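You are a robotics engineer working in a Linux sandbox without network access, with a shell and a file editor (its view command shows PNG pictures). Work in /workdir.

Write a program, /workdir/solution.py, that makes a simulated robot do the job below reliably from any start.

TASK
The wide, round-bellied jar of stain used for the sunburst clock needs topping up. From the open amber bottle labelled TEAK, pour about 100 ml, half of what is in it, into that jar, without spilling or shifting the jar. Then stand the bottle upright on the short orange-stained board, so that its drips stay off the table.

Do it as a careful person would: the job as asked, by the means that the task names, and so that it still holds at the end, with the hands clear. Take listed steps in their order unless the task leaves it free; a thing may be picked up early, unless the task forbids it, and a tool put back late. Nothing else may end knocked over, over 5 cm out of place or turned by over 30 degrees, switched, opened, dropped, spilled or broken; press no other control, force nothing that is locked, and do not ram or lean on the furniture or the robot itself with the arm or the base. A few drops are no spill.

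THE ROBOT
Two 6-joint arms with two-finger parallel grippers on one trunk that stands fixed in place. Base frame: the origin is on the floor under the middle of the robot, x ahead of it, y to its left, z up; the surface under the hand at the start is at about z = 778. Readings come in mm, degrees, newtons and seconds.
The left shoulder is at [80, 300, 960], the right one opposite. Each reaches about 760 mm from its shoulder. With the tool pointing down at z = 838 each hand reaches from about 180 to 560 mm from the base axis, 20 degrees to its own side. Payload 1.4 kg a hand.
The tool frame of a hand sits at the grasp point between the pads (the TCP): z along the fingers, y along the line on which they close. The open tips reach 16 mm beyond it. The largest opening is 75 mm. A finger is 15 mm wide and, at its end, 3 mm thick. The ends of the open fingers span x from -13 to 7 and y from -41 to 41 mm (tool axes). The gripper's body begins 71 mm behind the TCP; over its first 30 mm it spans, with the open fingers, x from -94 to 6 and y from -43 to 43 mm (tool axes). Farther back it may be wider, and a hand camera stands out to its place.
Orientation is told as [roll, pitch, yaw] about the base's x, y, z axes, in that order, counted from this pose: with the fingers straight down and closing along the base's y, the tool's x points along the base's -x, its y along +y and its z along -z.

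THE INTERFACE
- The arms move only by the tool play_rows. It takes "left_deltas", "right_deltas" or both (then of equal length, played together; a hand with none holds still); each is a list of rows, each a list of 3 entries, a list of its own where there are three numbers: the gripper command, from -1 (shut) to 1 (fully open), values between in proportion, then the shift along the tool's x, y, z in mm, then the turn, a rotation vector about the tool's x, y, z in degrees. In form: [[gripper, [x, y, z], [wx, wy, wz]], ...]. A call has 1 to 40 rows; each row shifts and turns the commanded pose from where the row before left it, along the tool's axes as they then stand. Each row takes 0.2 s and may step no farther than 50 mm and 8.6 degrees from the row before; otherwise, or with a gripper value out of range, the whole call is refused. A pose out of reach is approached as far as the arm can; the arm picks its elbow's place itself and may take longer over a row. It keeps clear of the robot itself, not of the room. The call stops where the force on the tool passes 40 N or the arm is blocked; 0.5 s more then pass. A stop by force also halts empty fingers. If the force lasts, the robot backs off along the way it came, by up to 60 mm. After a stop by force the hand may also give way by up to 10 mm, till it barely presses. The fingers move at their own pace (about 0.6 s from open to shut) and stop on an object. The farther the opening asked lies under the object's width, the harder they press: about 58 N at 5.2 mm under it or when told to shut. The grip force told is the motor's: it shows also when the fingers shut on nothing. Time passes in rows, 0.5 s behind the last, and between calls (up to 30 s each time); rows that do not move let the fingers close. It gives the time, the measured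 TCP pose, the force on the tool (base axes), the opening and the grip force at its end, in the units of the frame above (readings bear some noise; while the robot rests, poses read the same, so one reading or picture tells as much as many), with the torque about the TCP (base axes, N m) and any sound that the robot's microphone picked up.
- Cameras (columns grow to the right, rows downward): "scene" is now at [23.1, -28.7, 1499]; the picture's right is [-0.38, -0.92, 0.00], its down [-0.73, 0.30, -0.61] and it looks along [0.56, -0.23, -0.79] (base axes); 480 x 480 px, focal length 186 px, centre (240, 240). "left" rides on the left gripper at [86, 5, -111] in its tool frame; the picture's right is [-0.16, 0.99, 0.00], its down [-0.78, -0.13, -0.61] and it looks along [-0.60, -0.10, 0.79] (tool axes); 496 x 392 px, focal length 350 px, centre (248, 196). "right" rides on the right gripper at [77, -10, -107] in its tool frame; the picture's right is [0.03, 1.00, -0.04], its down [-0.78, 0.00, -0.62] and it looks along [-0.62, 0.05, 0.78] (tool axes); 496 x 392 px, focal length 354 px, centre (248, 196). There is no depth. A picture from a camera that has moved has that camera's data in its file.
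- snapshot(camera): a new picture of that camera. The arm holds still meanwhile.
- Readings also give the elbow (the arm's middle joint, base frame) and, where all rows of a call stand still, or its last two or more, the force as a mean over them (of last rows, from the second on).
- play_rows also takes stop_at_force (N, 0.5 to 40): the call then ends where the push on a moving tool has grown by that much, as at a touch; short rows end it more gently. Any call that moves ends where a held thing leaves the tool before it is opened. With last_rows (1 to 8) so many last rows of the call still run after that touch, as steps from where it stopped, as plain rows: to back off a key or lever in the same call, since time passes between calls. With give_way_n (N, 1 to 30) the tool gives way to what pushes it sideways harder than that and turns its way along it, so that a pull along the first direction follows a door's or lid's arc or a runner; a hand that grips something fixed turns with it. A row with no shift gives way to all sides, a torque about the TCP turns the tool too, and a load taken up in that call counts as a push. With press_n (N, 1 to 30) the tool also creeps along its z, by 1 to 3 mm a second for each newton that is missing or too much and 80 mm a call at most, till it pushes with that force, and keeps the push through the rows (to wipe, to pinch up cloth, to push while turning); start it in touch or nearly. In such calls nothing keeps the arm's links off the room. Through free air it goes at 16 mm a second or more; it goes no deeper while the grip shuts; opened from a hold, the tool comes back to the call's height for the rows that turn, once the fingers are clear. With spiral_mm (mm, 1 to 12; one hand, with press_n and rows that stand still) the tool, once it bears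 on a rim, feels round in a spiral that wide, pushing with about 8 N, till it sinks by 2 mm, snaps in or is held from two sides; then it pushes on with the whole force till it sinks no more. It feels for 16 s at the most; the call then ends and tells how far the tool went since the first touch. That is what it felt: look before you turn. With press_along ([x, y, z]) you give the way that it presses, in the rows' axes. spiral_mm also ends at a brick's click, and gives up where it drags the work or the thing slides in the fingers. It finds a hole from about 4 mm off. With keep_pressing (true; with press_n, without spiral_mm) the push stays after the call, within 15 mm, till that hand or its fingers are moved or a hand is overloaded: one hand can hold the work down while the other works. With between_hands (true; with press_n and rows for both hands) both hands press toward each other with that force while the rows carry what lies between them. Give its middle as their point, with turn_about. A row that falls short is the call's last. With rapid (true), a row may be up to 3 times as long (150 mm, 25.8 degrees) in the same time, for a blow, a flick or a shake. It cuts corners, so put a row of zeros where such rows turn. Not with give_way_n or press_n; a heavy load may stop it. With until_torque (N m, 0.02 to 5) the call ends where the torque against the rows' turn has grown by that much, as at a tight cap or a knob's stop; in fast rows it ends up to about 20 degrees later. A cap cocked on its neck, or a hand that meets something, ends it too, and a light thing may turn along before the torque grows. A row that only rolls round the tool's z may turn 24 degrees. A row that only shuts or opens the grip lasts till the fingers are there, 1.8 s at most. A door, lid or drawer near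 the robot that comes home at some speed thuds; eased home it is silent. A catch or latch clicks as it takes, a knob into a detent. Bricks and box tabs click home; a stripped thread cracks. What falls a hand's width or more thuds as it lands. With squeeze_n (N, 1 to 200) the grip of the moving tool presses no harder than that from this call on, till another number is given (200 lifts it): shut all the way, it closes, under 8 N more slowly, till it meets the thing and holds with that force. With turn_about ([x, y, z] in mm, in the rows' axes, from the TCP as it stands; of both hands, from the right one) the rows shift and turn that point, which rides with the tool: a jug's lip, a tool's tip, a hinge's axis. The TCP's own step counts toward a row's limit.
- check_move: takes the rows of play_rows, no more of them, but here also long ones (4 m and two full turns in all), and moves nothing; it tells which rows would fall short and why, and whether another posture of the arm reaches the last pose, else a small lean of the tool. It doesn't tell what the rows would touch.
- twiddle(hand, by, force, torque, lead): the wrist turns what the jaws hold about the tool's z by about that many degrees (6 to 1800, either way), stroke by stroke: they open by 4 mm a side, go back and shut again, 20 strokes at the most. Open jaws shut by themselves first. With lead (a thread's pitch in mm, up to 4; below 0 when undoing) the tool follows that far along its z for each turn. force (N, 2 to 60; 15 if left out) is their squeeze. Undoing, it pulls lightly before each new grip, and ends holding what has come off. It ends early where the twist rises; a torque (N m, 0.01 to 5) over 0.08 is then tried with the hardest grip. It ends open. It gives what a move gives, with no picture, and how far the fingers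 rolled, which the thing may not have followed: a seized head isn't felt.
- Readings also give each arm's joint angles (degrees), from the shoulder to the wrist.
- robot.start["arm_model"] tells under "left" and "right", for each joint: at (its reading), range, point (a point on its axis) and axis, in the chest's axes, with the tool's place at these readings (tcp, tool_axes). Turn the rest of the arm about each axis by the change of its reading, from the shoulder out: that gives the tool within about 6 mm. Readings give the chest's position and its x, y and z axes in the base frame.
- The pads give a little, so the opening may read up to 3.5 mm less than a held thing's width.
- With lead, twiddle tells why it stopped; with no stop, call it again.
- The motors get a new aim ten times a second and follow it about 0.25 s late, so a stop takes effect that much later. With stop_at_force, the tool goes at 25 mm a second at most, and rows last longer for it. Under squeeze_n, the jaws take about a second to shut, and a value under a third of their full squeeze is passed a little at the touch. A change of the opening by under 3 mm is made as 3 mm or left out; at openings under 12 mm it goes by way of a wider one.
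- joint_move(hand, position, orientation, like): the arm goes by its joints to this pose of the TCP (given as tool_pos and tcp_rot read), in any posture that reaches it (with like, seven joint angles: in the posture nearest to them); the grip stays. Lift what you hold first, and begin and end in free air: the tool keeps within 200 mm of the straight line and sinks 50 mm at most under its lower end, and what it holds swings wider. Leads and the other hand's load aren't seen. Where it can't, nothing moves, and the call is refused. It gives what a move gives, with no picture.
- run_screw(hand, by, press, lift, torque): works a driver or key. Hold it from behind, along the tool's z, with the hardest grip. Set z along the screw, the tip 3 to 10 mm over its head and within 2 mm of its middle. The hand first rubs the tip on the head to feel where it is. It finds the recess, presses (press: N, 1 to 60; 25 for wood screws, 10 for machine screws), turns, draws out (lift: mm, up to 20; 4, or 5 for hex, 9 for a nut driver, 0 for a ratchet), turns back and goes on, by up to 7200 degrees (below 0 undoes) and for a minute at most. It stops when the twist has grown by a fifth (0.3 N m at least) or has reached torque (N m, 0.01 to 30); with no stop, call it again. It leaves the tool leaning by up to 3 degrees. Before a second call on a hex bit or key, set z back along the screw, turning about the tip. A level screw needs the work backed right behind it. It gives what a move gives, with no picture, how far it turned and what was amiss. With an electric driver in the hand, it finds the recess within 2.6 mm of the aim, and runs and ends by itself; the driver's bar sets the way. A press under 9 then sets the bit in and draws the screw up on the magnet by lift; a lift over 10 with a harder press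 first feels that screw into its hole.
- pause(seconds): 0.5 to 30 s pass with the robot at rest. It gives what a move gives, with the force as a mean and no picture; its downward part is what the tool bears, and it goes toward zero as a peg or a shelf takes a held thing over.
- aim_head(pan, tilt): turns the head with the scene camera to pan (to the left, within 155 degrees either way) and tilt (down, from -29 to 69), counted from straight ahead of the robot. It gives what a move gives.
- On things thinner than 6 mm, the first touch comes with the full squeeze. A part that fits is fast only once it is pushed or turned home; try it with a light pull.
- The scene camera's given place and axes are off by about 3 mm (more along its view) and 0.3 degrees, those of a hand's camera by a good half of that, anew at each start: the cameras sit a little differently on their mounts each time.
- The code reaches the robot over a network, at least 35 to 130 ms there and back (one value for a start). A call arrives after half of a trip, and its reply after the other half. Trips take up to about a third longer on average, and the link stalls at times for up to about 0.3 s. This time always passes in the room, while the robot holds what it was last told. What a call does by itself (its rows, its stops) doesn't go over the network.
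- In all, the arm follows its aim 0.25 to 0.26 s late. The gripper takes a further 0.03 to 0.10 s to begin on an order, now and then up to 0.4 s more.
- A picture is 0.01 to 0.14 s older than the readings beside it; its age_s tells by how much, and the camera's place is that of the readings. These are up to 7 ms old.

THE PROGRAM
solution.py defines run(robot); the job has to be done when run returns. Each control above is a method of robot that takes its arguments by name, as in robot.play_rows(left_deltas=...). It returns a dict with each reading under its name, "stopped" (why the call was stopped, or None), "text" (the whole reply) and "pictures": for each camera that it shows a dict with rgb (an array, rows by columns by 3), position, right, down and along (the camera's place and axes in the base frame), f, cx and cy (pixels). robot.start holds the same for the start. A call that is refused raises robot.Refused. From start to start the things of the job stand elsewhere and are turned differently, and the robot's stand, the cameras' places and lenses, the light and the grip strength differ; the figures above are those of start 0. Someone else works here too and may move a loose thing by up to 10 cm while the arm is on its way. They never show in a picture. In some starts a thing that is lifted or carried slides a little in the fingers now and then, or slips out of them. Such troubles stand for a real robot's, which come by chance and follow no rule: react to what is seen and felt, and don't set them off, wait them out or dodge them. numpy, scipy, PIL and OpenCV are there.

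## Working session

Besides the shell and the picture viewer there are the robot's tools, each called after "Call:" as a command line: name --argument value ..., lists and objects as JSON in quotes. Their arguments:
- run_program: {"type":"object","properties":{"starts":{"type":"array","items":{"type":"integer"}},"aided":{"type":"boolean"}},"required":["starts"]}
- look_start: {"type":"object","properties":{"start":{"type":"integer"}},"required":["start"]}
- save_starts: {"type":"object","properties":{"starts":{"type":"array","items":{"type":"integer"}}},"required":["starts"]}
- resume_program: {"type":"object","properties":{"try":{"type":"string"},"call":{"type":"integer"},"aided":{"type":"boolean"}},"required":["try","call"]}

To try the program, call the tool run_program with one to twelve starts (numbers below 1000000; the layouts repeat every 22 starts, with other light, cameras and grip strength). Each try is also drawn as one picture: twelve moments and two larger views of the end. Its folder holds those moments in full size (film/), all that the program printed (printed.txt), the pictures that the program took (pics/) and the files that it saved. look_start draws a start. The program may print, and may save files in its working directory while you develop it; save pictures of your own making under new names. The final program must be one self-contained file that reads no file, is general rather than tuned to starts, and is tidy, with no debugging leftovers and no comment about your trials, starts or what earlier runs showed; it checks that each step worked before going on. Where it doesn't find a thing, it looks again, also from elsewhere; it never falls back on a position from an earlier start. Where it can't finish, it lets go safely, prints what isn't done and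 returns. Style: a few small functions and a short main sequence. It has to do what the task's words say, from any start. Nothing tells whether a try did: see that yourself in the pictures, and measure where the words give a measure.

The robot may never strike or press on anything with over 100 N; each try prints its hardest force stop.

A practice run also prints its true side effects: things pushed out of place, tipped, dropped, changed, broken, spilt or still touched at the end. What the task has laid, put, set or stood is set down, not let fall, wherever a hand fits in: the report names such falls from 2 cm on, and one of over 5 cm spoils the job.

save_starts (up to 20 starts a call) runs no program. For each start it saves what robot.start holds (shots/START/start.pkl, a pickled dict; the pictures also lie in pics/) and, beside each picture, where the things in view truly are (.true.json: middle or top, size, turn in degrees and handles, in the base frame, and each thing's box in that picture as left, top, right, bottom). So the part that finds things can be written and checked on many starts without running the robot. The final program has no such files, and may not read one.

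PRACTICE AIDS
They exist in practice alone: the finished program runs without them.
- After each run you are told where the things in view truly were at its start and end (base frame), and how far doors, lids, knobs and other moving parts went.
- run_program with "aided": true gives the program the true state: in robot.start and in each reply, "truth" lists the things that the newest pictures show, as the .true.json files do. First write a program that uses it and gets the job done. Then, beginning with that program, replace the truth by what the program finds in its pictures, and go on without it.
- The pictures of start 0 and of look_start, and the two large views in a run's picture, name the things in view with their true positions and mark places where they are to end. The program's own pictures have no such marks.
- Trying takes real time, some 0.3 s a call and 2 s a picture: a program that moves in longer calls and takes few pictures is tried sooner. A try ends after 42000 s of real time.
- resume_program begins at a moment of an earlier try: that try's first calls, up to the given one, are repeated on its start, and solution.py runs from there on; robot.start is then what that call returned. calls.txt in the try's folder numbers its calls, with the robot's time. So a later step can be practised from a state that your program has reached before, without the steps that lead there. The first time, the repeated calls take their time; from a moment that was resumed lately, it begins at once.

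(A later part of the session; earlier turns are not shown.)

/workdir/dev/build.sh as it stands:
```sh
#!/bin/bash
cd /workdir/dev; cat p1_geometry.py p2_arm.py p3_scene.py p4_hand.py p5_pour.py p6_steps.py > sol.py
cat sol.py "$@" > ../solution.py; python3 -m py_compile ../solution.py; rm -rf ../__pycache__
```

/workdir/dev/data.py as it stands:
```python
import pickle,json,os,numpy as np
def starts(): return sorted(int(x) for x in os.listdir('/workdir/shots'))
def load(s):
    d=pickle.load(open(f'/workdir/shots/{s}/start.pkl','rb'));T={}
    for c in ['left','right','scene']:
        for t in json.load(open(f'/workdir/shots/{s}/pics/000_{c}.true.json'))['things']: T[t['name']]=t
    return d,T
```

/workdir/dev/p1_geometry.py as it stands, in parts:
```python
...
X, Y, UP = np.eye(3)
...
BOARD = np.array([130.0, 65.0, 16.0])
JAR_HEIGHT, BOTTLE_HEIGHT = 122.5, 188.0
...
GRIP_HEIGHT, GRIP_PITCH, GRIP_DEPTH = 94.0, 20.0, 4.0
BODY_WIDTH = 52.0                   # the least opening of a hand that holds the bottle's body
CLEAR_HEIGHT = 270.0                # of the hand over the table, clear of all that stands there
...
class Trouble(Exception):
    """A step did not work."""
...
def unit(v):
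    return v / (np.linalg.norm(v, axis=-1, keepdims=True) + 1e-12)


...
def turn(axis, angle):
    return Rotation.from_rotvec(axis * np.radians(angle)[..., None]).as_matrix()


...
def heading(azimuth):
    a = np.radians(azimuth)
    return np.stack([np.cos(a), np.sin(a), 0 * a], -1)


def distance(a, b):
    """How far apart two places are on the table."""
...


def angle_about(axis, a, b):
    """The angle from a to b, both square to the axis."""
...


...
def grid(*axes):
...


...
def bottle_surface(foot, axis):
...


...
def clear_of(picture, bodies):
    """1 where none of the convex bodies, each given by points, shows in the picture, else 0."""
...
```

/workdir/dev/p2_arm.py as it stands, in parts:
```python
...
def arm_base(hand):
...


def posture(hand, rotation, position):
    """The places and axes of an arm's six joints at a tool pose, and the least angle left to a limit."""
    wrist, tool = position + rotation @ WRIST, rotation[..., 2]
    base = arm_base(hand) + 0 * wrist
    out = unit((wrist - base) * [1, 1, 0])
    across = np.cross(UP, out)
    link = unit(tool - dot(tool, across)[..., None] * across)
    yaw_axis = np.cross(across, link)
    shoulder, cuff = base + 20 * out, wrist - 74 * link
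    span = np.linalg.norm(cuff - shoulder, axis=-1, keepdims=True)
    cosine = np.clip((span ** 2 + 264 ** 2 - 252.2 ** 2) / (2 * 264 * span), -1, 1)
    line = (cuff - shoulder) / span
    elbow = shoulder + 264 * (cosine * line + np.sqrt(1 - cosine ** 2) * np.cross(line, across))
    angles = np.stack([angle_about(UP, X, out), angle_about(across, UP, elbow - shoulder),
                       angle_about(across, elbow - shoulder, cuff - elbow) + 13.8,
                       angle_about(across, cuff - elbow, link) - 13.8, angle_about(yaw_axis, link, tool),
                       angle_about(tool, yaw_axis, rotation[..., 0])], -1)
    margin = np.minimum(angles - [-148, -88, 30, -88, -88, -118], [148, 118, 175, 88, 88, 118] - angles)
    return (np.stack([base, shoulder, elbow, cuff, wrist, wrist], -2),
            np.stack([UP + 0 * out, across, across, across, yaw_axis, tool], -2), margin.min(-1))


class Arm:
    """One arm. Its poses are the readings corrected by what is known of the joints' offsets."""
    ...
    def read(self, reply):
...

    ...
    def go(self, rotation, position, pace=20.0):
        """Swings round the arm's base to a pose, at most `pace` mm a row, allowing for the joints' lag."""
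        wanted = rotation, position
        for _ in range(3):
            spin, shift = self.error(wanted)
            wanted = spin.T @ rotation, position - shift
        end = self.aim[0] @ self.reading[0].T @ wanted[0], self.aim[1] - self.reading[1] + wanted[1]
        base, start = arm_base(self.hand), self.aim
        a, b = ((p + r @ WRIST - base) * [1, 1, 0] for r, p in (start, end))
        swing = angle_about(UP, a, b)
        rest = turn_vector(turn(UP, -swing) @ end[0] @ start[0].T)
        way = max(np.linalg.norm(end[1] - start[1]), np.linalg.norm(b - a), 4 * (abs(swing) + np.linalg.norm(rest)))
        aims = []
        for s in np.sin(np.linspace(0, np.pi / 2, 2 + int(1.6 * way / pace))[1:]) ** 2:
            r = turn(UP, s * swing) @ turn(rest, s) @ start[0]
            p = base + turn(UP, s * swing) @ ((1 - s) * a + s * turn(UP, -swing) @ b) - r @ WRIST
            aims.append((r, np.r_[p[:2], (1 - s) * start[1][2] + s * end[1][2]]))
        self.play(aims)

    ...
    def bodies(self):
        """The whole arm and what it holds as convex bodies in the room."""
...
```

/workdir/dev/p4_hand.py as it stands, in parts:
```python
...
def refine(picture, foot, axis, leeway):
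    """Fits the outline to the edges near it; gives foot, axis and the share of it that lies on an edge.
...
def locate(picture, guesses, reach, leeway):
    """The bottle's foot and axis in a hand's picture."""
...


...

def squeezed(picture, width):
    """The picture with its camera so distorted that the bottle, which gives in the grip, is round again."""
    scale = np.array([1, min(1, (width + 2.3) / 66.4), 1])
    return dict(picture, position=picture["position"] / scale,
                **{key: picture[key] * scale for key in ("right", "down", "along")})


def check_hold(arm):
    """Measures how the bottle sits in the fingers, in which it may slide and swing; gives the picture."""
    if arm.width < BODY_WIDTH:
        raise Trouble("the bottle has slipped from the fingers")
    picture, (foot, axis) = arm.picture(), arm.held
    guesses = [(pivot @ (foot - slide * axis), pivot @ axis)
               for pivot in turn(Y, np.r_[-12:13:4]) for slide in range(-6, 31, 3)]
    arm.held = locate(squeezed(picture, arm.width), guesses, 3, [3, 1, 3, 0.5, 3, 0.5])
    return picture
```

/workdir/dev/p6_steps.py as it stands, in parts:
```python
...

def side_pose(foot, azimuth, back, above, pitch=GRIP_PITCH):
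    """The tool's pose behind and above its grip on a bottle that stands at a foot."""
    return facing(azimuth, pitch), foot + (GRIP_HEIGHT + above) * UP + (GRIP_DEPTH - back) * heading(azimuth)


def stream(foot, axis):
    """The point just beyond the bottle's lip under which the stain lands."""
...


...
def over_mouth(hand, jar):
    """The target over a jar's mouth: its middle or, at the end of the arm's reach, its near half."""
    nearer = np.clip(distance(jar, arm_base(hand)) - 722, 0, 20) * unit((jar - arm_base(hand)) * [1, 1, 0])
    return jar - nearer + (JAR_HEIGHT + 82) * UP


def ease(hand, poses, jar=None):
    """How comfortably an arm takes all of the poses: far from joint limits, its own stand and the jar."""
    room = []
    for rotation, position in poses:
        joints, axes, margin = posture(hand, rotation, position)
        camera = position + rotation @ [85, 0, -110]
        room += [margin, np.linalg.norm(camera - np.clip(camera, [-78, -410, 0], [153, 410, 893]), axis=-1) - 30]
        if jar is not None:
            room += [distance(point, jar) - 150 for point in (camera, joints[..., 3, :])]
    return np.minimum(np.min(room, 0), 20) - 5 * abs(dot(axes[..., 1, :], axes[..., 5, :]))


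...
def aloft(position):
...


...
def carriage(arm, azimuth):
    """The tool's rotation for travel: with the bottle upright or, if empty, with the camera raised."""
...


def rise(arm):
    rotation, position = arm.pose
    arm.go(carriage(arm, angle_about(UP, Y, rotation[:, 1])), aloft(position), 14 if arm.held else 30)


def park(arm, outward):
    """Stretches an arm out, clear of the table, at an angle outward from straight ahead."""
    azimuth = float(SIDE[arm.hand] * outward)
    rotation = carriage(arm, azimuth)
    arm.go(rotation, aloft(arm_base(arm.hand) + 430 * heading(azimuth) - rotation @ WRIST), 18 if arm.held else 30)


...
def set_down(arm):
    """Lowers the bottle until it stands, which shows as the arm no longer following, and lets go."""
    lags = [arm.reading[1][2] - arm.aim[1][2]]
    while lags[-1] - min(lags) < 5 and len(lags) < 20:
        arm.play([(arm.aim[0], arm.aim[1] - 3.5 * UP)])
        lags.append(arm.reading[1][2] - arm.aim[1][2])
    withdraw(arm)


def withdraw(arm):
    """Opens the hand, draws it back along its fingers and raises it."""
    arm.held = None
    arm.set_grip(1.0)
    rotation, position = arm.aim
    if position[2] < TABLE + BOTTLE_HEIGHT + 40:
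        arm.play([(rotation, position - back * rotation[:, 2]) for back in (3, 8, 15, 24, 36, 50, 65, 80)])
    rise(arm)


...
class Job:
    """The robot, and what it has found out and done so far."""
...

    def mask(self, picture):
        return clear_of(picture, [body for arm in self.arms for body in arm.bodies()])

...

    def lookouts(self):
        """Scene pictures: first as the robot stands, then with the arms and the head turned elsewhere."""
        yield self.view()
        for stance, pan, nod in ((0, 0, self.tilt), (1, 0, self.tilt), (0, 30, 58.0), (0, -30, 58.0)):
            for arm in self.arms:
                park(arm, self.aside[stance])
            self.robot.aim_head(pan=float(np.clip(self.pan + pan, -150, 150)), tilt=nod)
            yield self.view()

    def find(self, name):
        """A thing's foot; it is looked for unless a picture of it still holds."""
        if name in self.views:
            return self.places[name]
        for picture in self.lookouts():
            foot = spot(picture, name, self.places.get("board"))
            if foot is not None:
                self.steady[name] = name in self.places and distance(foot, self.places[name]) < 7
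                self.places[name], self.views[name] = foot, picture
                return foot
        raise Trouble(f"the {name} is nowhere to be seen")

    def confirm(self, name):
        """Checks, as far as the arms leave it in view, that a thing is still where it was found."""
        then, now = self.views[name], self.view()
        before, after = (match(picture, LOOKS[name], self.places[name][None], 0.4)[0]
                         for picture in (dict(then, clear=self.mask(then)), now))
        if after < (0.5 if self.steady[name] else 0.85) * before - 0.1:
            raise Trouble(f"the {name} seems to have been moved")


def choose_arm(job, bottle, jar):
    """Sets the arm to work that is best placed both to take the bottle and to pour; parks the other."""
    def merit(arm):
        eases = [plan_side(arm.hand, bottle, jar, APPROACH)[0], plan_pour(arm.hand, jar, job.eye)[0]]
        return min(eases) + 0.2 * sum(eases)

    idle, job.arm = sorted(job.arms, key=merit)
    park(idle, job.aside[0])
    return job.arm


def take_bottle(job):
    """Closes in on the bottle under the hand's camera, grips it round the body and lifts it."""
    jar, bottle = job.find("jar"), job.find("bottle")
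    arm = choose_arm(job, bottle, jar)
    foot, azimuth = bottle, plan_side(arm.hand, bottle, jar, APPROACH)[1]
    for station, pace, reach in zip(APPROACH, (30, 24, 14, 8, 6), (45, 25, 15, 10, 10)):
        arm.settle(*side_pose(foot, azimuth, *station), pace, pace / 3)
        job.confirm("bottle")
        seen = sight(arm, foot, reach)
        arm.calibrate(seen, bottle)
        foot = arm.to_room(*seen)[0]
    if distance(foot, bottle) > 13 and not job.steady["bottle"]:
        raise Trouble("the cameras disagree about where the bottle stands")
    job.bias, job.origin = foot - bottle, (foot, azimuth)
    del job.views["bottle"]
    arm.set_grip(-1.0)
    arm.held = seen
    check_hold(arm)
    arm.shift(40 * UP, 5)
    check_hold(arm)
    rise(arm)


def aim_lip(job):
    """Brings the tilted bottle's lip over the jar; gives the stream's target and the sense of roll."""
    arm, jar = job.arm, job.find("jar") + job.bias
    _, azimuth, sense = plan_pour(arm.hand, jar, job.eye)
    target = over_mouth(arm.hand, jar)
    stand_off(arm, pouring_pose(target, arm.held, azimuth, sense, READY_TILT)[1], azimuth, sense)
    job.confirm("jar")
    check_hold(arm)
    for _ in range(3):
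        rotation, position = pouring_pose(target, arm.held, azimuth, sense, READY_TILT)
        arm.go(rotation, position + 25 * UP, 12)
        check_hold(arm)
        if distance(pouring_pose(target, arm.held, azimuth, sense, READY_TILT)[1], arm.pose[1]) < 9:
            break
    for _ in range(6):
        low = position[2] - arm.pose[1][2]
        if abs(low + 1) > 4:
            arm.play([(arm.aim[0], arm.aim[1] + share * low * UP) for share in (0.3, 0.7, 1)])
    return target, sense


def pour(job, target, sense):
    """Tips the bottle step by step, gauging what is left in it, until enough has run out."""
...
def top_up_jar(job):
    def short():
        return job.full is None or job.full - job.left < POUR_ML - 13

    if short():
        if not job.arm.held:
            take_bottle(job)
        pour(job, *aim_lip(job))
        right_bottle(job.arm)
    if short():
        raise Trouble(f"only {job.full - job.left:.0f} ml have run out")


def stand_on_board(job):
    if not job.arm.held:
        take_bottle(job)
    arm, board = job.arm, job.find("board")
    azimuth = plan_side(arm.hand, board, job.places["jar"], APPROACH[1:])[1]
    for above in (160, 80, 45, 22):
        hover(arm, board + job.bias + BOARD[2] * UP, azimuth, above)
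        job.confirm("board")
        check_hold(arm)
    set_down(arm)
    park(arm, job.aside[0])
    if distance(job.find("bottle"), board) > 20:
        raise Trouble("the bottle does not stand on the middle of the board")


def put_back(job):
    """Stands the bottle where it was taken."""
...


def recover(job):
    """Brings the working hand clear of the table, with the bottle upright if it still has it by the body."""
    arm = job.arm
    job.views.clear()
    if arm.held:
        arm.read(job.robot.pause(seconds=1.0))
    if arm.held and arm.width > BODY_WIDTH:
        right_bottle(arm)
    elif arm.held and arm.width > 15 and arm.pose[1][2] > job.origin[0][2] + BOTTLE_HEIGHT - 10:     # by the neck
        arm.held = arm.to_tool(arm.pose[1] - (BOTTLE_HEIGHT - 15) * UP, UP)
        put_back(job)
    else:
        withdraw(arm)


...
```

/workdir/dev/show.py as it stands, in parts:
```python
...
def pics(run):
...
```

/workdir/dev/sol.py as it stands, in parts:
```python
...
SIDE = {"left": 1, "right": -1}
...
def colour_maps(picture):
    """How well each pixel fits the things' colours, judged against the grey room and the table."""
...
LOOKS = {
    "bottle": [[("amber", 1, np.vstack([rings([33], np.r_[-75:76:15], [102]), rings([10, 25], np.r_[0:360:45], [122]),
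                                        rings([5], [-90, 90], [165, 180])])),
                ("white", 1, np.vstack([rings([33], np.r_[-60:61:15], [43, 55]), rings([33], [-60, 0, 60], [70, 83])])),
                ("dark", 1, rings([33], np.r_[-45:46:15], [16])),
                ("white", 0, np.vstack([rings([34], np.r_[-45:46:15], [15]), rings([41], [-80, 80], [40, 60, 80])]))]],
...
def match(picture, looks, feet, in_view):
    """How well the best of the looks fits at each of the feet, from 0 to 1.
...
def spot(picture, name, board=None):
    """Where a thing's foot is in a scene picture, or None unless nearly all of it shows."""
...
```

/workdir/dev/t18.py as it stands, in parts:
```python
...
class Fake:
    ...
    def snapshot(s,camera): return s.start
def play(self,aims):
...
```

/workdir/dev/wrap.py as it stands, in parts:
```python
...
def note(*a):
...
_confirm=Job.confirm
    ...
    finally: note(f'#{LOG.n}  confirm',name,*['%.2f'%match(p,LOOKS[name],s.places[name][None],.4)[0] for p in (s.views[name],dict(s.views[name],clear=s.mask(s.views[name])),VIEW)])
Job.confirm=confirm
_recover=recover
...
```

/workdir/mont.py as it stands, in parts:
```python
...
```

View /workdir/v/a.png

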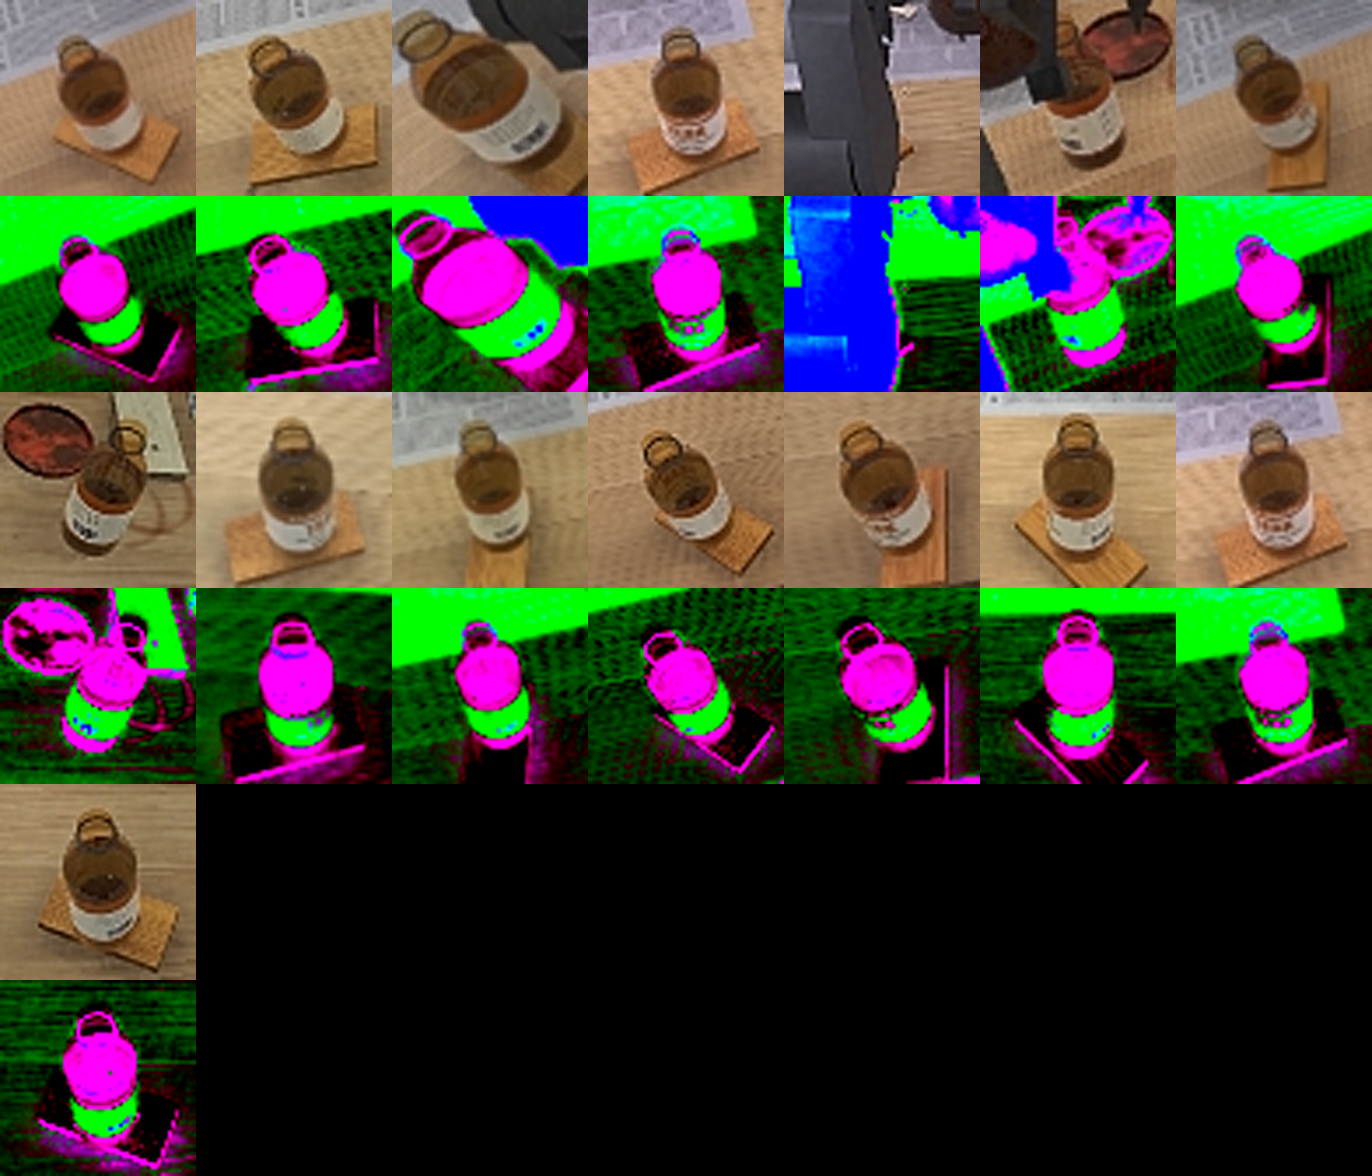

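```bash
cd /workdir/dev && python3 - <<'E'
def sub(f,pairs):
    s=open(f).read()
    for a,b in pairs:
        if isinstance(a,tuple):
            i=s.index(a[0]);j=s.index(a[1],i) if a[1] else len(s);s=s[:i]+b+s[j:]
        else:
            assert a in s,(f,a);s=s.replace(a,b)
    open(f,'w').write(s)
open('ed.py','w').write('''def sub(f,pairs):
    s=open(f).read()
    for a,b in pairs:
        if isinstance(a,tuple):
            i=s.index(a[0]);j=s.index(a[1],i) if a[1] else len(s);s=s[:i]+b+s[j:]
        else:
            assert a in s,(f,a);s=s.replace(a,b)
    open(f,'w').write(s)
''')
sub('p1_geometry.py',[('BODY_WIDTH =','SQUEEZE = np.array([1, 0.945, 1])   # how the bottle gives in the grip, along the tool\'s axes\nBODY_WIDTH =')])
sub('p2_arm.py',[('swing = angle_about(UP, a, b)','swing = angle_about(UP, X, b) - angle_about(UP, X, a)'),
('def posture(','''def drawn_in(hand, point, reach, at_most=np.inf):
    """A point, brought toward an arm's base if it lies beyond a reach."""
    away = (point - arm_base(hand)) * [1, 1, 0]
    return point - np.clip(np.linalg.norm(away) - reach, 0, at_most) * unit(away)


def posture(''')])
sub('p4_hand.py',[(('def squeezed',None),'''def check_hold(arm):
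    """Measures how the bottle sits in the fingers, in which it may slide and swing; gives the picture."""
    if arm.width < BODY_WIDTH:
        raise Trouble("the bottle has slipped from the fingers")
    picture, leeway = arm.picture(), [3, 1, 3, 0.5, 3, 0.5]
    rounded = dict(picture, position=picture["position"] / SQUEEZE,      # a camera to which the bottle is round
                   **{key: picture[key] * SQUEEZE for key in ("right", "down", "along")})
    foot, axis, share = refine(rounded, *arm.held, leeway)
    if share < 0.7:
        middles = grid(np.r_[-5:36:5], [(arm.held[0] + GRIP_HEIGHT * arm.held[1])[1]], np.r_[-30:13:3])
        guesses = [(middle - GRIP_HEIGHT * axis, axis) for axis in turn(Y, np.r_[-40:1:5]) @ -X for middle in middles]
        foot, axis = locate(rounded, guesses, 3, leeway)
    arm.held = foot, axis
    return picture
''')])
sub('p6_steps.py',[(('    nearer = np.clip','def ease'),'''    return drawn_in(hand, jar, 722, 20) + (JAR_HEIGHT + 80) * UP


'''),
(('def rise(','def park'),'''def rise(arm):
    rotation, position = arm.pose
    reach, pace = (620, 14) if arm.held else (490, 30)
    arm.go(carriage(arm, angle_about(UP, Y, rotation[:, 1])), aloft(drawn_in(arm.hand, position, reach)), pace)


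'''),
(('    lags = [arm.reading','def withdraw'),'''    lags = [arm.reading[1][2] - arm.aim[1][2]]
    for _ in range(22):
        arm.play([(arm.aim[0], arm.aim[1] - 3.5 * UP)])
        lags.append(arm.reading[1][2] - arm.aim[1][2])
        if lags[-1] - min(lags) > 5:
            return withdraw(arm)
    raise Trouble("there is nothing under the bottle")


'''),
(('    def mask(self','    def lookouts'),'''    def masked(self, picture, *bodies):
        """A scene picture without what the arms, and any other bodies, now hide."""
        return dict(picture, clear=clear_of(picture, [*self.arms[0].bodies(), *self.arms[1].bodies(), *bodies]))

    def view(self):
        picture = self.robot.snapshot(camera="scene")["pictures"]["scene"]
        return dict(picture, maps=colour_maps(picture))

'''),
(('    def find(self','def choose_arm'),'''    def find(self, name):
        """Looks for a thing with the scene camera; gives its foot."""
        for picture in self.lookouts():
            foot = spot(self.masked(picture), name, self.places["board"] if "board" in self.views else None)
            if foot is not None:
                self.steady[name] = name in self.places and distance(foot, self.places[name]) < 7
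                self.places[name], self.views[name] = foot, picture
                return foot
        raise Trouble(f"the {name} is nowhere to be seen")

    def confirm(self, name, *bodies):
        """Checks, as far as the arms and other bodies leave it in view, that a thing is where it was found."""
        before, after = (match(self.masked(picture, *bodies), LOOKS[name], self.places[name][None], 0.4)[0]
                         for picture in (self.views[name], self.view()))
        if after < (0.5 if self.steady[name] else 0.8) * before - 0.1:
            del self.views[name]
            raise Trouble(f"the {name} seems to have been moved")


'''),
('''    del job.views["bottle"]
''',''),('''    job.views.clear()
''',''),
('''    arm, jar = job.arm, job.find("jar") + job.bias
''','''    arm, jar = job.arm, job.bias + (job.places["jar"] if "jar" in job.views else job.find("jar"))
'''),
('''    return target, sense
''','''    if needs_new_grip(job):
        raise Trouble("the bottle has slid in the fingers")
    return target, sense
'''),
('''def aim_lip(job)''','''def needs_new_grip(job):
    """Whether the bottle, not yet wet, has slid till the fingers near its shoulder or its lip nears the hand."""
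    foot, axis = job.arm.held
    return job.full is None and (-foot @ axis > GRIP_HEIGHT + 14 or stream(foot, axis)[2] < -56)


def aim_lip(job)'''),
('''        if not job.arm.held:
            take_bottle(job)
        pour(''','''        if not job.arm.held:
            take_bottle(job)
        if needs_new_grip(job):
            put_back(job)
            take_bottle(job)
        pour('''),
('board + job.bias + BOARD[2] * UP, azimuth','foot, azimuth'),
('''    for above in (160, 80''','''    foot = board + job.bias + BOARD[2] * UP - 5 * heading(azimuth)      # the arm stretches as it is unloaded
    for above in (160, 80'''),
('''    if distance(job.find("bottle"), board) > 20:''','''    bottle = job.find("bottle")
    job.confirm("board", bottle_surface(bottle, UP))
    if distance(bottle, board) > 20:'''),
])
sub('wrap.py',[(('def confirm(s','Job.confirm='),'''def confirm(s,name,*b):
    then=s.views[name]
    try: _confirm(s,name,*b)
    finally: note(f'#{LOG.n}  confirm',name,'-',*['%.2f'%match(s.masked(p,*b),LOOKS[name],s.places[name][None],.4)[0] for p in (then,VIEW)])
''')])
E
./build.sh wrap.py
cat > t24.py <<'E'
"""replays check_hold over logged pictures"""
from show import *
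import glob,time,sol
np.set_printoptions(precision=0,suppress=True,linewidth=250)
_r=sol.refine;SH=[]
def rr(*a):
    r=_r(*a);SH.append(r[2]);return r
sol.refine=rr
for d in sorted(sum([glob.glob('/workdir/runs/'+a+'*') for a in sys.argv[1:]],[])):
    run=d.split('/')[-1];P=[k for k in pics(run) if k['held']];a=Arm.__new__(Arm);a.held=P[0]['held'];o=[];S=[];wide=0;T=0;dev=[]
    for i,k in enumerate(P):
        a.width=k['width'];a.picture=lambda:k['pic'];SH.clear();t=time.process_time()
        try: check_hold(a)
        except Trouble as e: print('   fail',k['n'],SH)
        T=max(T,time.process_time()-t);S.append(SH[-1]);wide+=len(SH)>1;v=np.r_[(a.held[0]+94*a.held[1])[::2],np.degrees(np.arcsin(a.held[1][2]))]
        if not o or abs(v-o[-1]).max()>2: o.append(v)
        if i%5==0:
            h=a.held;a.held=h[0]+[25,0,-15],h[1]
            try: check_hold(a);dev.append(np.linalg.norm(stream(*a.held)-stream(*h)))
            except Trouble: dev.append(99)
            a.held=h
    print(run,'share min %.2f med %.2f wide %d/%d T %.2f'%(min(S),np.median(S),wide,len(P),T),*o,'forced wide dev',np.array(dev))
E
python3 t24.py 014 015; for i in 1 2 3 4 5 6; do python3 t18.py $i 100; done | python3 -c "
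import sys,re
for l in sys.stdin:
    A=[[float(x) for x in a.split()] for a in re.findall(r'\[(.*?)\]',l)]
    if min(A[0][2:])<5 or min(max(t) for t in zip(*A[1:4]))<95: print(l.split('miss')[0],l.split('board')[1][:9])
"
```

```text
014_start0 share min 0.73 med 0.79 wide 0/26 T 0.02 [ -1.  -4. -19.] forced wide dev [0. 0. 0. 0. 0. 0.]
014_start1 share min 0.73 med 0.79 wide 0/27 T 0.01 [  1.  -4. -20.] forced wide dev [0. 0. 0. 0. 0. 0.]
014_start3 share min 0.72 med 0.76 wide 0/28 T 0.01 [  2.  -5. -20.] forced wide dev [0. 0. 0. 0. 0. 0.]
014_start4 share min 0.70 med 0.78 wide 3/29 T 0.67 [  1.  -6. -20.] [  9.  -3. -22.] [ 12.   1. -30.] forced wide dev [0. 0. 0. 0. 0. 0.]
014_start5 share min 0.65 med 0.71 wide 15/27 T 0.63 [  1.  -4. -20.] forced wide dev [0. 0. 0. 0. 0. 0.]
014_start6 share min 0.78 med 0.81 wide 0/2 T 0.01 [  1.  -4. -20.] forced wide dev [0.]
014_start8 share min 0.74 med 0.79 wide 0/26 T 0.01 [  2.  -3. -20.] forced wide dev [0. 0. 0. 0. 0. 0.]
014_start9 share min 0.80 med 0.83 wide 0/3 T 0.01 [  3.  -4. -20.] forced wide dev [0.]
015_start10 share min 0.74 med 0.77 wide 0/29 T 0.01 [  1.  -5. -20.] forced wide dev [0. 0. 0. 0. 0. 0.]
015_start11 share min 0.72 med 0.78 wide 0/29 T 0.01 [  2.  -4. -20.] forced wide dev [0. 0. 0. 2. 0. 2.]
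015_start13 share min 0.78 med 0.84 wide 0/29 T 0.01 [  2.  -3. -20.] forced wide dev [0. 0. 0. 0. 0. 0.]
015_start15 share min 0.74 med 0.79 wide 3/30 T 0.79 [ -0.  -4. -20.] [  3.  -3. -22.] [ 10.  -1. -22.] [ 15.   1. -22.] forced wide dev [0. 0. 0. 0. 0. 0.]
015_start21 share min 0.71 med 0.76 wide 1/29 T 0.74 [  0.  -3. -21.] forced wide dev [0. 0. 0. 0. 0. 0.]
015_start4 share min 0.64 med 0.76 wide 6/31 T 0.68 [  3.  -4. -20.] [ 15.  -0. -22.] [ 18.   3. -26.] [ 19.   6. -33.] forced wide dev [0. 0. 0. 0. 0. 0. 0.]
015_start6 share min 0.77 med 0.84 wide 3/35 T 0.69 [  2.  -5. -19.] [ 15.  -7. -22.] [ 17. -11. -26.] [ 24. -26. -15.] forced wide dev [0. 0. 0. 0. 0. 0. 0.]
015_start9 share min 0.65 med 0.87 wide 4/29 T 0.73 [  3.  -4. -20.] [  1.  -4. -23.] [  4.  -7. -22.] forced wide dev [0. 0. 0. 0. 0. 0.]Traceback (most recent call last):
  File "/workdir/dev/t18.py", line 26, in <module>
    o.append(m());v0=np.array([vis(job,n,tr[n]) for n in tr]);keep=[a.aim for a in job.arms];vs=[]
                               ~~~^^^^^^^^^^^^^
  File "/workdir/dev/t18.py", line 17, in vis
    p=job.robot.start['pictures']['scene'];p=dict(p,clear=job.mask(p));one=np.ones((480,480),np.float32);p['maps']={1:one}
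                                                          ^^^^^^^^
AttributeError: 'Job' object has no attribute 'mask'. Did you mean: 'masked'?
Traceback (most recent call last):
  File "/workdir/dev/t18.py", line 26, in <module>
    o.append(m());v0=np.array([vis(job,n,tr[n]) for n in tr]);keep=[a.aim for a in job.arms];vs=[]
                               ~~~^^^^^^^^^^^^^
  File "/workdir/dev/t18.py", line 17, in vis
    p=job.robot.start['pictures']['scene'];p=dict(p,clear=job.mask(p));one=np.ones((480,480),np.float32);p['maps']={1:one}
                                                          ^^^^^^^^
AttributeError: 'Job' object has no attribute 'mask'. Did you mean: 'masked'?
Traceback (most recent call last):
  File "/workdir/dev/t18.py", line 26, in <module>
    o.append(m());v0=np.array([vis(job,n,tr[n]) for n in tr]);keep=[a.aim for a in job.arms];vs=[]
                               ~~~^^^^^^^^^^^^^
  File "/workdir/dev/t18.py", line 17, in vis
    p=job.robot.start['pictures']['scene'];p=dict(p,clear=job.mask(p));one=np.ones((480,480),np.float32);p['maps']={1:one}
                                                          ^^^^^^^^
AttributeError: 'Job' object has no attribute 'mask'. Did you mean: 'masked'?
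Traceback (most recent call last):
  File "/workdir/dev/t18.py", line 26, in <module>
    o.append(m());v0=np.array([vis(job,n,tr[n]) for n in tr]);keep=[a.aim for a in job.arms];vs=[]
                               ~~~^^^^^^^^^^^^^
  File "/workdir/dev/t18.py", line 17, in vis
    p=job.robot.start['pictures']['scene'];p=dict(p,clear=job.mask(p));one=np.ones((480,480),np.float32);p['maps']={1:one}
                                                          ^^^^^^^^
AttributeError: 'Job' object has no attribute 'mask'. Did you mean: 'masked'?
Traceback (most recent call last):
  File "/workdir/dev/t18.py", line 26, in <module>
    o.append(m());v0=np.array([vis(job,n,tr[n]) for n in tr]);keep=[a.aim for a in job.arms];vs=[]
                               ~~~^^^^^^^^^^^^^
  File "/workdir/dev/t18.py", line 17, in vis
    p=job.robot.start['pictures']['scene'];p=dict(p,clear=job.mask(p));one=np.ones((480,480),np.float32);p['maps']={1:one}
                                                          ^^^^^^^^
AttributeError: 'Job' object has no attribute 'mask'. Did you mean: 'masked'?
Traceback (most recent call last):
  File "/workdir/dev/t18.py", line 26, in <module>
    o.append(m());v0=np.array([vis(job,n,tr[n]) for n in tr]);keep=[a.aim for a in job.arms];vs=[]
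                               ~~~^^^^^^^^^^^^^
  File "/workdir/dev/t18.py", line 17, in vis
    p=job.robot.start['pictures']['scene'];p=dict(p,clear=job.mask(p));one=np.ones((480,480),np.float32);p['maps']={1:one}
                                                          ^^^^^^^^
AttributeError: 'Job' object has no attribute 'mask'. Did you mean: 'masked'?
```

```bash
cd /workdir/dev && sed -i 's/p=dict(p,clear=job.mask(p))/p=job.masked(p)/' t18.py && cat > t25.py <<'E'
from show import *
import glob
np.set_printoptions(precision=2,suppress=True,linewidth=250)
rng=np.random.default_rng(0);R=[]
for d in sorted(glob.glob('/workdir/runs/01[45]*')):
    run=d.split('/')[-1];P=[k for k in pics(run) if k['held']];a=Arm.__new__(Arm);a.held=P[0]['held']
    for k in P[::6]:
        a.width=k['width'];a.picture=lambda:k['pic'];check_hold(a);p=k['pic'];p=dict(p,position=p["position"]/SQUEEZE,**{key:p[key]*SQUEEZE for key in ("right","down","along")});L=[3,1,3,.5,3,.5]
        s0=refine(p,*a.held,L)[2]
        for _ in range(12):
            m=rng.uniform(0.2,1);ax=turn(Y,m*rng.uniform(-10,10))@a.held[1];mid=a.held[0]+94*a.held[1]+m*np.array([-rng.uniform(-3,22),0,rng.uniform(-8,8)])
            f,x,s=refine(p,mid-94*ax,ax,L);R.append([np.linalg.norm(stream(f,x)-stream(*a.held)),s,s0])
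R=np.array(R);bad=R[R[:,0]>3];good=R[R[:,0]<=3]
print(len(bad),len(good),'bad share',np.percentile(bad[:,1],[50,90,97,100]),'drop',np.percentile(bad[:,2]-bad[:,1],[0,3,10,50]));print(bad[bad[:,1]>.64].T)
E
python3 t25.py; for i in 1 2 3 4 5 6; do python3 t18.py $i 100; done | python3 -c "
import sys,re
for l in sys.stdin:
    A=[[float(x) for x in a.split()] for a in re.findall(r'\[(.*?)\]',l)]
    if min(A[0][2:])<5 or min(max(t) for t in zip(*A[1:4]))<95: print(l.split('miss')[0],l.split('board')[1][:9])
"
```

```text
564 324 bad share [0.41 0.5  0.56 0.72] drop [0.04 0.23 0.27 0.37]
[[4.03 3.79]
 [0.68 0.72]
 [0.72 0.84]]
15 l 1 margins [28. 26. 20. 35. 33.  1.  6. 32. 22. 23.] vis [100. 100. 100.] [100. 100. 100.] [100. 100. 100.] [100.  60. 100. 100.  43.  24.]   ease 16 
5 l 1 margins [ 7.  7.  7. 47. 41. 21. 23. 22. 14. 15.] vis [100. 100.   0.] [100. 100.  83.] [13.  0. 87.] [100.  63.   0.   0.   0.   0.]   ease 9 [
3 l -1 margins [29. 26.  1.  5. 41. 21. 23. 34. 25. 26.] vis [11.  0. 26.] [100. 100. 100.] [ 16. 100.   0.] [100.  35. 100. 100.  65.  27.]   ease 17 
10 l 1 margins [28. 26. 26. 47. 52. 22. 24. 12.  2. 10.] vis [100. 100. 100.] [100. 100. 100.] [100. 100. 100.] [100.  75. 100.  46.  26.  19.]   ease -18
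3 l -1 margins [ 29.  26.  21.  38.  51.  21.  23.   3. -10.  18.] vis [11.  0.  2.] [100. 100. 100.] [ 16. 100.   0.] [100.  35.  35.  10.   6.   3.]   ease -32
```

```bash
cd /workdir/dev && sed -i 's/if share < 0.7:/if share < 0.6:/' p4_hand.py && cat > x_tests.py <<'E'

_run2=run
def run(robot):
    global over_mouth,spot
    T=robot.start['truth'];T={x['name']:x for x in (T['things'] if isinstance(T,dict) else T)}
    key=round(T['teak stain bottle']['centre'][0])
    if key in (289,522):    # measure the gauge: pour beside the jar, the report tells the ml
        om=over_mouth
        over_mouth=lambda hand,jar: om(hand,jar)+np.array([-60,SIDE[hand]*140,0])
    if key in (435,239,500):    # stale places: the first find of each thing is displaced, with its picture
        done=set();f0=Job.find
        def find(s,name):
            foot=f0(s,name)
            if name not in done:
                done.add(name);d={'bottle':np.array([30.,-55,0]) if key!=500 else np.array([28.,-20,0]),'jar':np.array([-15.,22,0]),'board':np.array([35.,40,0])}[name]
                s.places[name]=foot=foot+d;s.views[name]=dict(s.views[name],position=s.views[name]['position']+d)
            return foot
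        Job.find=find
    _run2(robot)
E
./build.sh wrap.py x_tests.py
```

```text
(no output)
```

Call:
run_program --starts '[0,13,2,3,5,6,4]' --aided true

```text
start 0: the program ran to its end; ended at 134 s after 110 calls; force stops 0; side effects: spilled 83 ml or g; spilled 18 ml, which were soaked up; something was spilt; picture: runs/016_start0/film.png
truly, at the start (base frame, mm): teak stain bottle middle [289.0, -99.0, 872.0], turned 15.0 degrees; round stain jar middle [645.0, 4.0, 840.0], turned -89.0 degrees; stained sample board middle [368.0, 43.0, 786.0], turned 44.0 degrees; lid middle [335.0, -222.0, 786.0], turned -132.0 degrees; pencilled offcut middle [560.0, -351.0, 787.0], turned -8.0 degrees; red jar lid middle [583.0, -208.0, 785.0], turned -43.0 degrees; wide wax brush middle [592.0, -447.0, 783.0], turned -5.0 degrees; blue stain brush middle [607.0, -520.0, 783.0], turned 3.0 degrees; red stain brush middle [701.0, 244.0, 806.0], turned 0.0 degrees; pine trial board middle [727.0, -215.0, 786.0], turned -116.0 degrees; stirring stick middle [633.0, -572.0, 780.0], turned 1.0 degrees; sanding block middle [751.0, -436.0, 793.0], turned -106.0 degrees; stained batten middle [776.0, 370.0, 783.0], turned -89.0 degrees; sunburst wall clock middle [810.0, 408.0, 795.0], turned -89.0 degrees
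truly, at the end (base frame, mm): teak stain bottle middle [367.0, 44.0, 888.0], turned 18.0 degrees; round stain jar middle [645.0, 5.0, 840.0], turned -89.0 degrees; stained sample board middle [368.0, 43.0, 786.0], turned 44.0 degrees
Poured 103 of 208 ml; the bottle stands on the board.

start 13: the program ran to its end; ended at 117 s after 102 calls; force stops 0; side effects: spilled 98 ml or g; something was spilt; picture: runs/016_start13/film.png
truly, at the start (base frame, mm): teak stain bottle middle [522.0, -182.0, 865.0], turned 71.0 degrees; round stain jar middle [712.0, 42.0, 832.0], turned -92.0 degrees; stained sample board middle [355.0, 90.0, 779.0], turned -139.0 degrees; lid middle [397.0, -199.0, 779.0], turned -102.0 degrees; pencilled offcut middle [596.0, -305.0, 780.0], turned 6.0 degrees; wide wax brush middle [631.0, -407.0, 776.0], turned 19.0 degrees; red jar lid middle [635.0, -155.0, 778.0], turned -118.0 degrees; blue stain brush middle [647.0, -479.0, 776.0], turned 0.0 degrees; stirring stick middle [669.0, -533.0, 773.0], turned -2.0 degrees; red stain brush middle [780.0, 279.0, 799.0], turned -3.0 degrees; sanding block middle [796.0, -365.0, 786.0], turned -84.0 degrees; pine trial board middle [799.0, -167.0, 779.0], turned -85.0 degrees
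truly, at the end (base frame, mm): teak stain bottle middle [359.0, 88.0, 881.0], turned 107.0 degrees; round stain jar middle [711.0, 42.0, 832.0], turned -92.0 degrees; stained sample board middle [355.0, 90.0, 779.0], turned -139.0 degrees
Poured 103 of 211 ml; the bottle stands on the board.

start 2: the program ran to its end; ended at 231 s after 163 calls; force stops 0; side effects: none; picture: runs/016_start2/film.png
truly, at the start (base frame, mm): teak stain bottle middle [435.0, -110.0, 873.0], turned 85.0 degrees; round stain jar middle [653.0, -11.0, 841.0], turned -97.0 degrees; stained sample board middle [398.0, 2.0, 787.0], turned 6.0 degrees; lid middle [340.0, -229.0, 787.0], turned -61.0 degrees; pencilled offcut middle [541.0, -356.0, 788.0], turned -8.0 degrees; red jar lid middle [568.0, -202.0, 786.0], turned -137.0 degrees; wide wax brush middle [530.0, -447.0, 784.0], turned 0.0 degrees; blue stain brush middle [548.0, -526.0, 784.0], turned -5.0 degrees; pine trial board middle [708.0, -257.0, 787.0], turned -92.0 degrees; stirring stick middle [567.0, -581.0, 781.0], turned -7.0 degrees; red stain brush middle [739.0, 219.0, 807.0], turned -7.0 degrees; sanding block middle [733.0, -442.0, 794.0], turned -95.0 degrees; mixing cup middle [813.0, -287.0, 815.0], turned -152.0 degrees; stained batten middle [829.0, 335.0, 784.0], turned -97.0 degrees
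truly, at the end (base frame, mm): teak stain bottle middle [399.0, 3.0, 889.0], turned 75.0 degrees; round stain jar middle [653.0, -11.0, 841.0], turned -97.0 degrees; stained sample board middle [398.0, 2.0, 787.0], turned 6.0 degrees
Trying again: the bottle seems to have been moved.
Trying again: the left arm stopped: stopped in row 8 (left hand): the held thing left the tool; the commanded pose is now the measured one.
Trying again: the board seems to have been moved.
Poured 110 of 198 ml; the bottle stands on the board.

start 3: the program ran to its end; ended at 252 s after 200 calls; force stops 0; side effects: none; picture: runs/016_start3/film.png
truly, at the start (base frame, mm): teak stain bottle middle [239.0, 627.0, 881.0], turned 177.0 degrees; round stain jar middle [95.0, 910.0, 848.0], turned -3.0 degrees; stained sample board middle [-8.0, 599.0, 795.0], turned -82.0 degrees; lid middle [356.0, 657.0, 795.0], turned -9.0 degrees
truly, at the end (base frame, mm): teak stain bottle middle [2.0, 593.0, 897.0], turned -154.0 degrees; round stain jar middle [95.0, 910.0, 848.0], turned -3.0 degrees; stained sample board middle [-10.0, 599.0, 795.0], turned -82.0 degrees
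Trying again: the bottle seems to have been moved.
Trying again: the board seems to have been moved.
Trying again: the board seems to have been moved.
Poured 95 of 173 ml; the bottle stands on the board.

start 5: the program ran to its end; ended at 206 s after 138 calls; force stops 0; side effects: none; picture: runs/016_start5/film.png
truly, at the start (base frame, mm): teak stain bottle middle [500.0, 513.0, 880.0], turned -129.0 degrees; round stain jar middle [498.0, 761.0, 847.0], turned -41.0 degrees; stained sample board middle [220.0, 649.0, 794.0], turned 90.0 degrees; lid middle [543.0, 392.0, 794.0], turned -22.0 degrees
truly, at the end (base frame, mm): teak stain bottle middle [218.0, 653.0, 896.0], turned -58.0 degrees; round stain jar middle [498.0, 761.0, 847.0], turned -41.0 degrees; stained sample board middle [220.0, 649.0, 794.0], turned 90.0 degrees
Trying again: the bottle seems to have been moved.
Trying again: the board seems to have been moved.
Poured 103 of 198 ml; the bottle stands on the board.

start 6: the program ran to its end; ended at 150 s after 116 calls; force stops 0; side effects: none; picture: runs/016_start6/film.png
truly, at the start (base frame, mm): teak stain bottle middle [32.0, -716.0, 879.0], turned 16.0 degrees; round stain jar middle [139.0, -892.0, 846.0], turned -78.0 degrees; stained sample board middle [256.0, -649.0, 793.0], turned 92.0 degrees
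truly, at the end (base frame, mm): teak stain bottle middle [256.0, -654.0, 895.0], turned 43.0 degrees; round stain jar middle [139.0, -892.0, 846.0], turned -78.0 degrees; stained sample board middle [256.0, -649.0, 793.0], turned 92.0 degrees
Poured 107 of 211 ml; the bottle stands on the board.

start 4: the program ran to its end; ended at 324 s after 221 calls; force stops 0; side effects: none; picture: runs/016_start4/film.png
truly, at the start (base frame, mm): teak stain bottle middle [254.0, -116.0, 870.0], turned -119.0 degrees; round stain jar middle [655.0, 24.0, 837.0], turned -92.0 degrees; stained sample board middle [379.0, -1.0, 784.0], turned -79.0 degrees; lid middle [347.0, -304.0, 784.0], turned -69.0 degrees; pencilled offcut middle [561.0, -338.0, 785.0], turned 4.0 degrees; red jar lid middle [584.0, -204.0, 783.0], turned -143.0 degrees; wide wax brush middle [592.0, -437.0, 781.0], turned -4.0 degrees; blue stain brush middle [560.0, -501.0, 781.0], turned -2.0 degrees; red stain brush middle [724.0, 260.0, 803.0], turned -3.0 degrees; stirring stick middle [612.0, -551.0, 778.0], turned -2.0 degrees; pine trial board middle [721.0, -216.0, 784.0], turned -80.0 degrees; sanding block middle [756.0, -391.0, 791.0], turned -88.0 degrees; stained batten middle [806.0, 382.0, 781.0], turned -92.0 degrees; sunburst wall clock middle [842.0, 418.0, 793.0], turned -92.0 degrees; wax tin lid middle [771.0, -513.0, 800.0], turned -78.0 degrees
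truly, at the end (base frame, mm): teak stain bottle middle [379.0, -3.0, 886.0], turned -107.0 degrees; round stain jar middle [655.0, 24.0, 837.0], turned -92.0 degrees; stained sample board middle [379.0, -1.0, 784.0], turned -79.0 degrees
Trying again: the bottle has slid in the fingers.
Poured 103 of 197 ml; the bottle stands on the board.
```

```bash
cd /workdir/dev && ls && cat build.sh && wc -l p*.py sol.py && ls ../runs | tail -30
```

```text
base0.py
build.sh
crops.py
data.py
e1.py
e2.py
e3.py
e4.py
e5.py
ed.py
feas.py
jar.py
kin.py
lib4.py
liq0.py
old14
p1_geometry.py
p2_arm.py
p3_scene.py
p4_hand.py
p5_pour.py
p6_steps.py
rep.py
shape.py
show.py
sol.py
t1.py
t10.py
t11.py
t12.py
t13.py
t14.py
t15.py
t16.py
t17.py
t18.py
t19.py
t2.py
t20.py
t21.py
t22.py
t23.py
t24.py
t25.py
t3.py
t4.py
t5.py
t6.py
t7.py
t8.py
t9.py
t_ik.py
t_plan.py
t_scene.py
vis0.py
vis1.py
wrap.py
x_tests.py
#!/bin/bash
cd /workdir/dev; cat p1_geometry.py p2_arm.py p3_scene.py p4_hand.py p5_pour.py p6_steps.py > sol.py
cat sol.py "$@" > ../solution.py; python3 -m py_compile ../solution.py; rm -rf ../__pycache__
  120 p1_geometry.py
  160 p2_arm.py
   75 p3_scene.py
  104 p4_hand.py
   21 p5_pour.py
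  348 p6_steps.py
  828 sol.py
 1656 total
008_start7
009_start1
012_start0
012_start2
012_start7
013_start0
013_start7
014_start0
014_start1
014_start3
014_start4
014_start5
014_start6
014_start8
014_start9
015_start10
015_start11
015_start13
015_start15
015_start21
015_start4
015_start6
015_start9
016_start0
016_start13
016_start2
016_start3
016_start4
016_start5
016_start6
```

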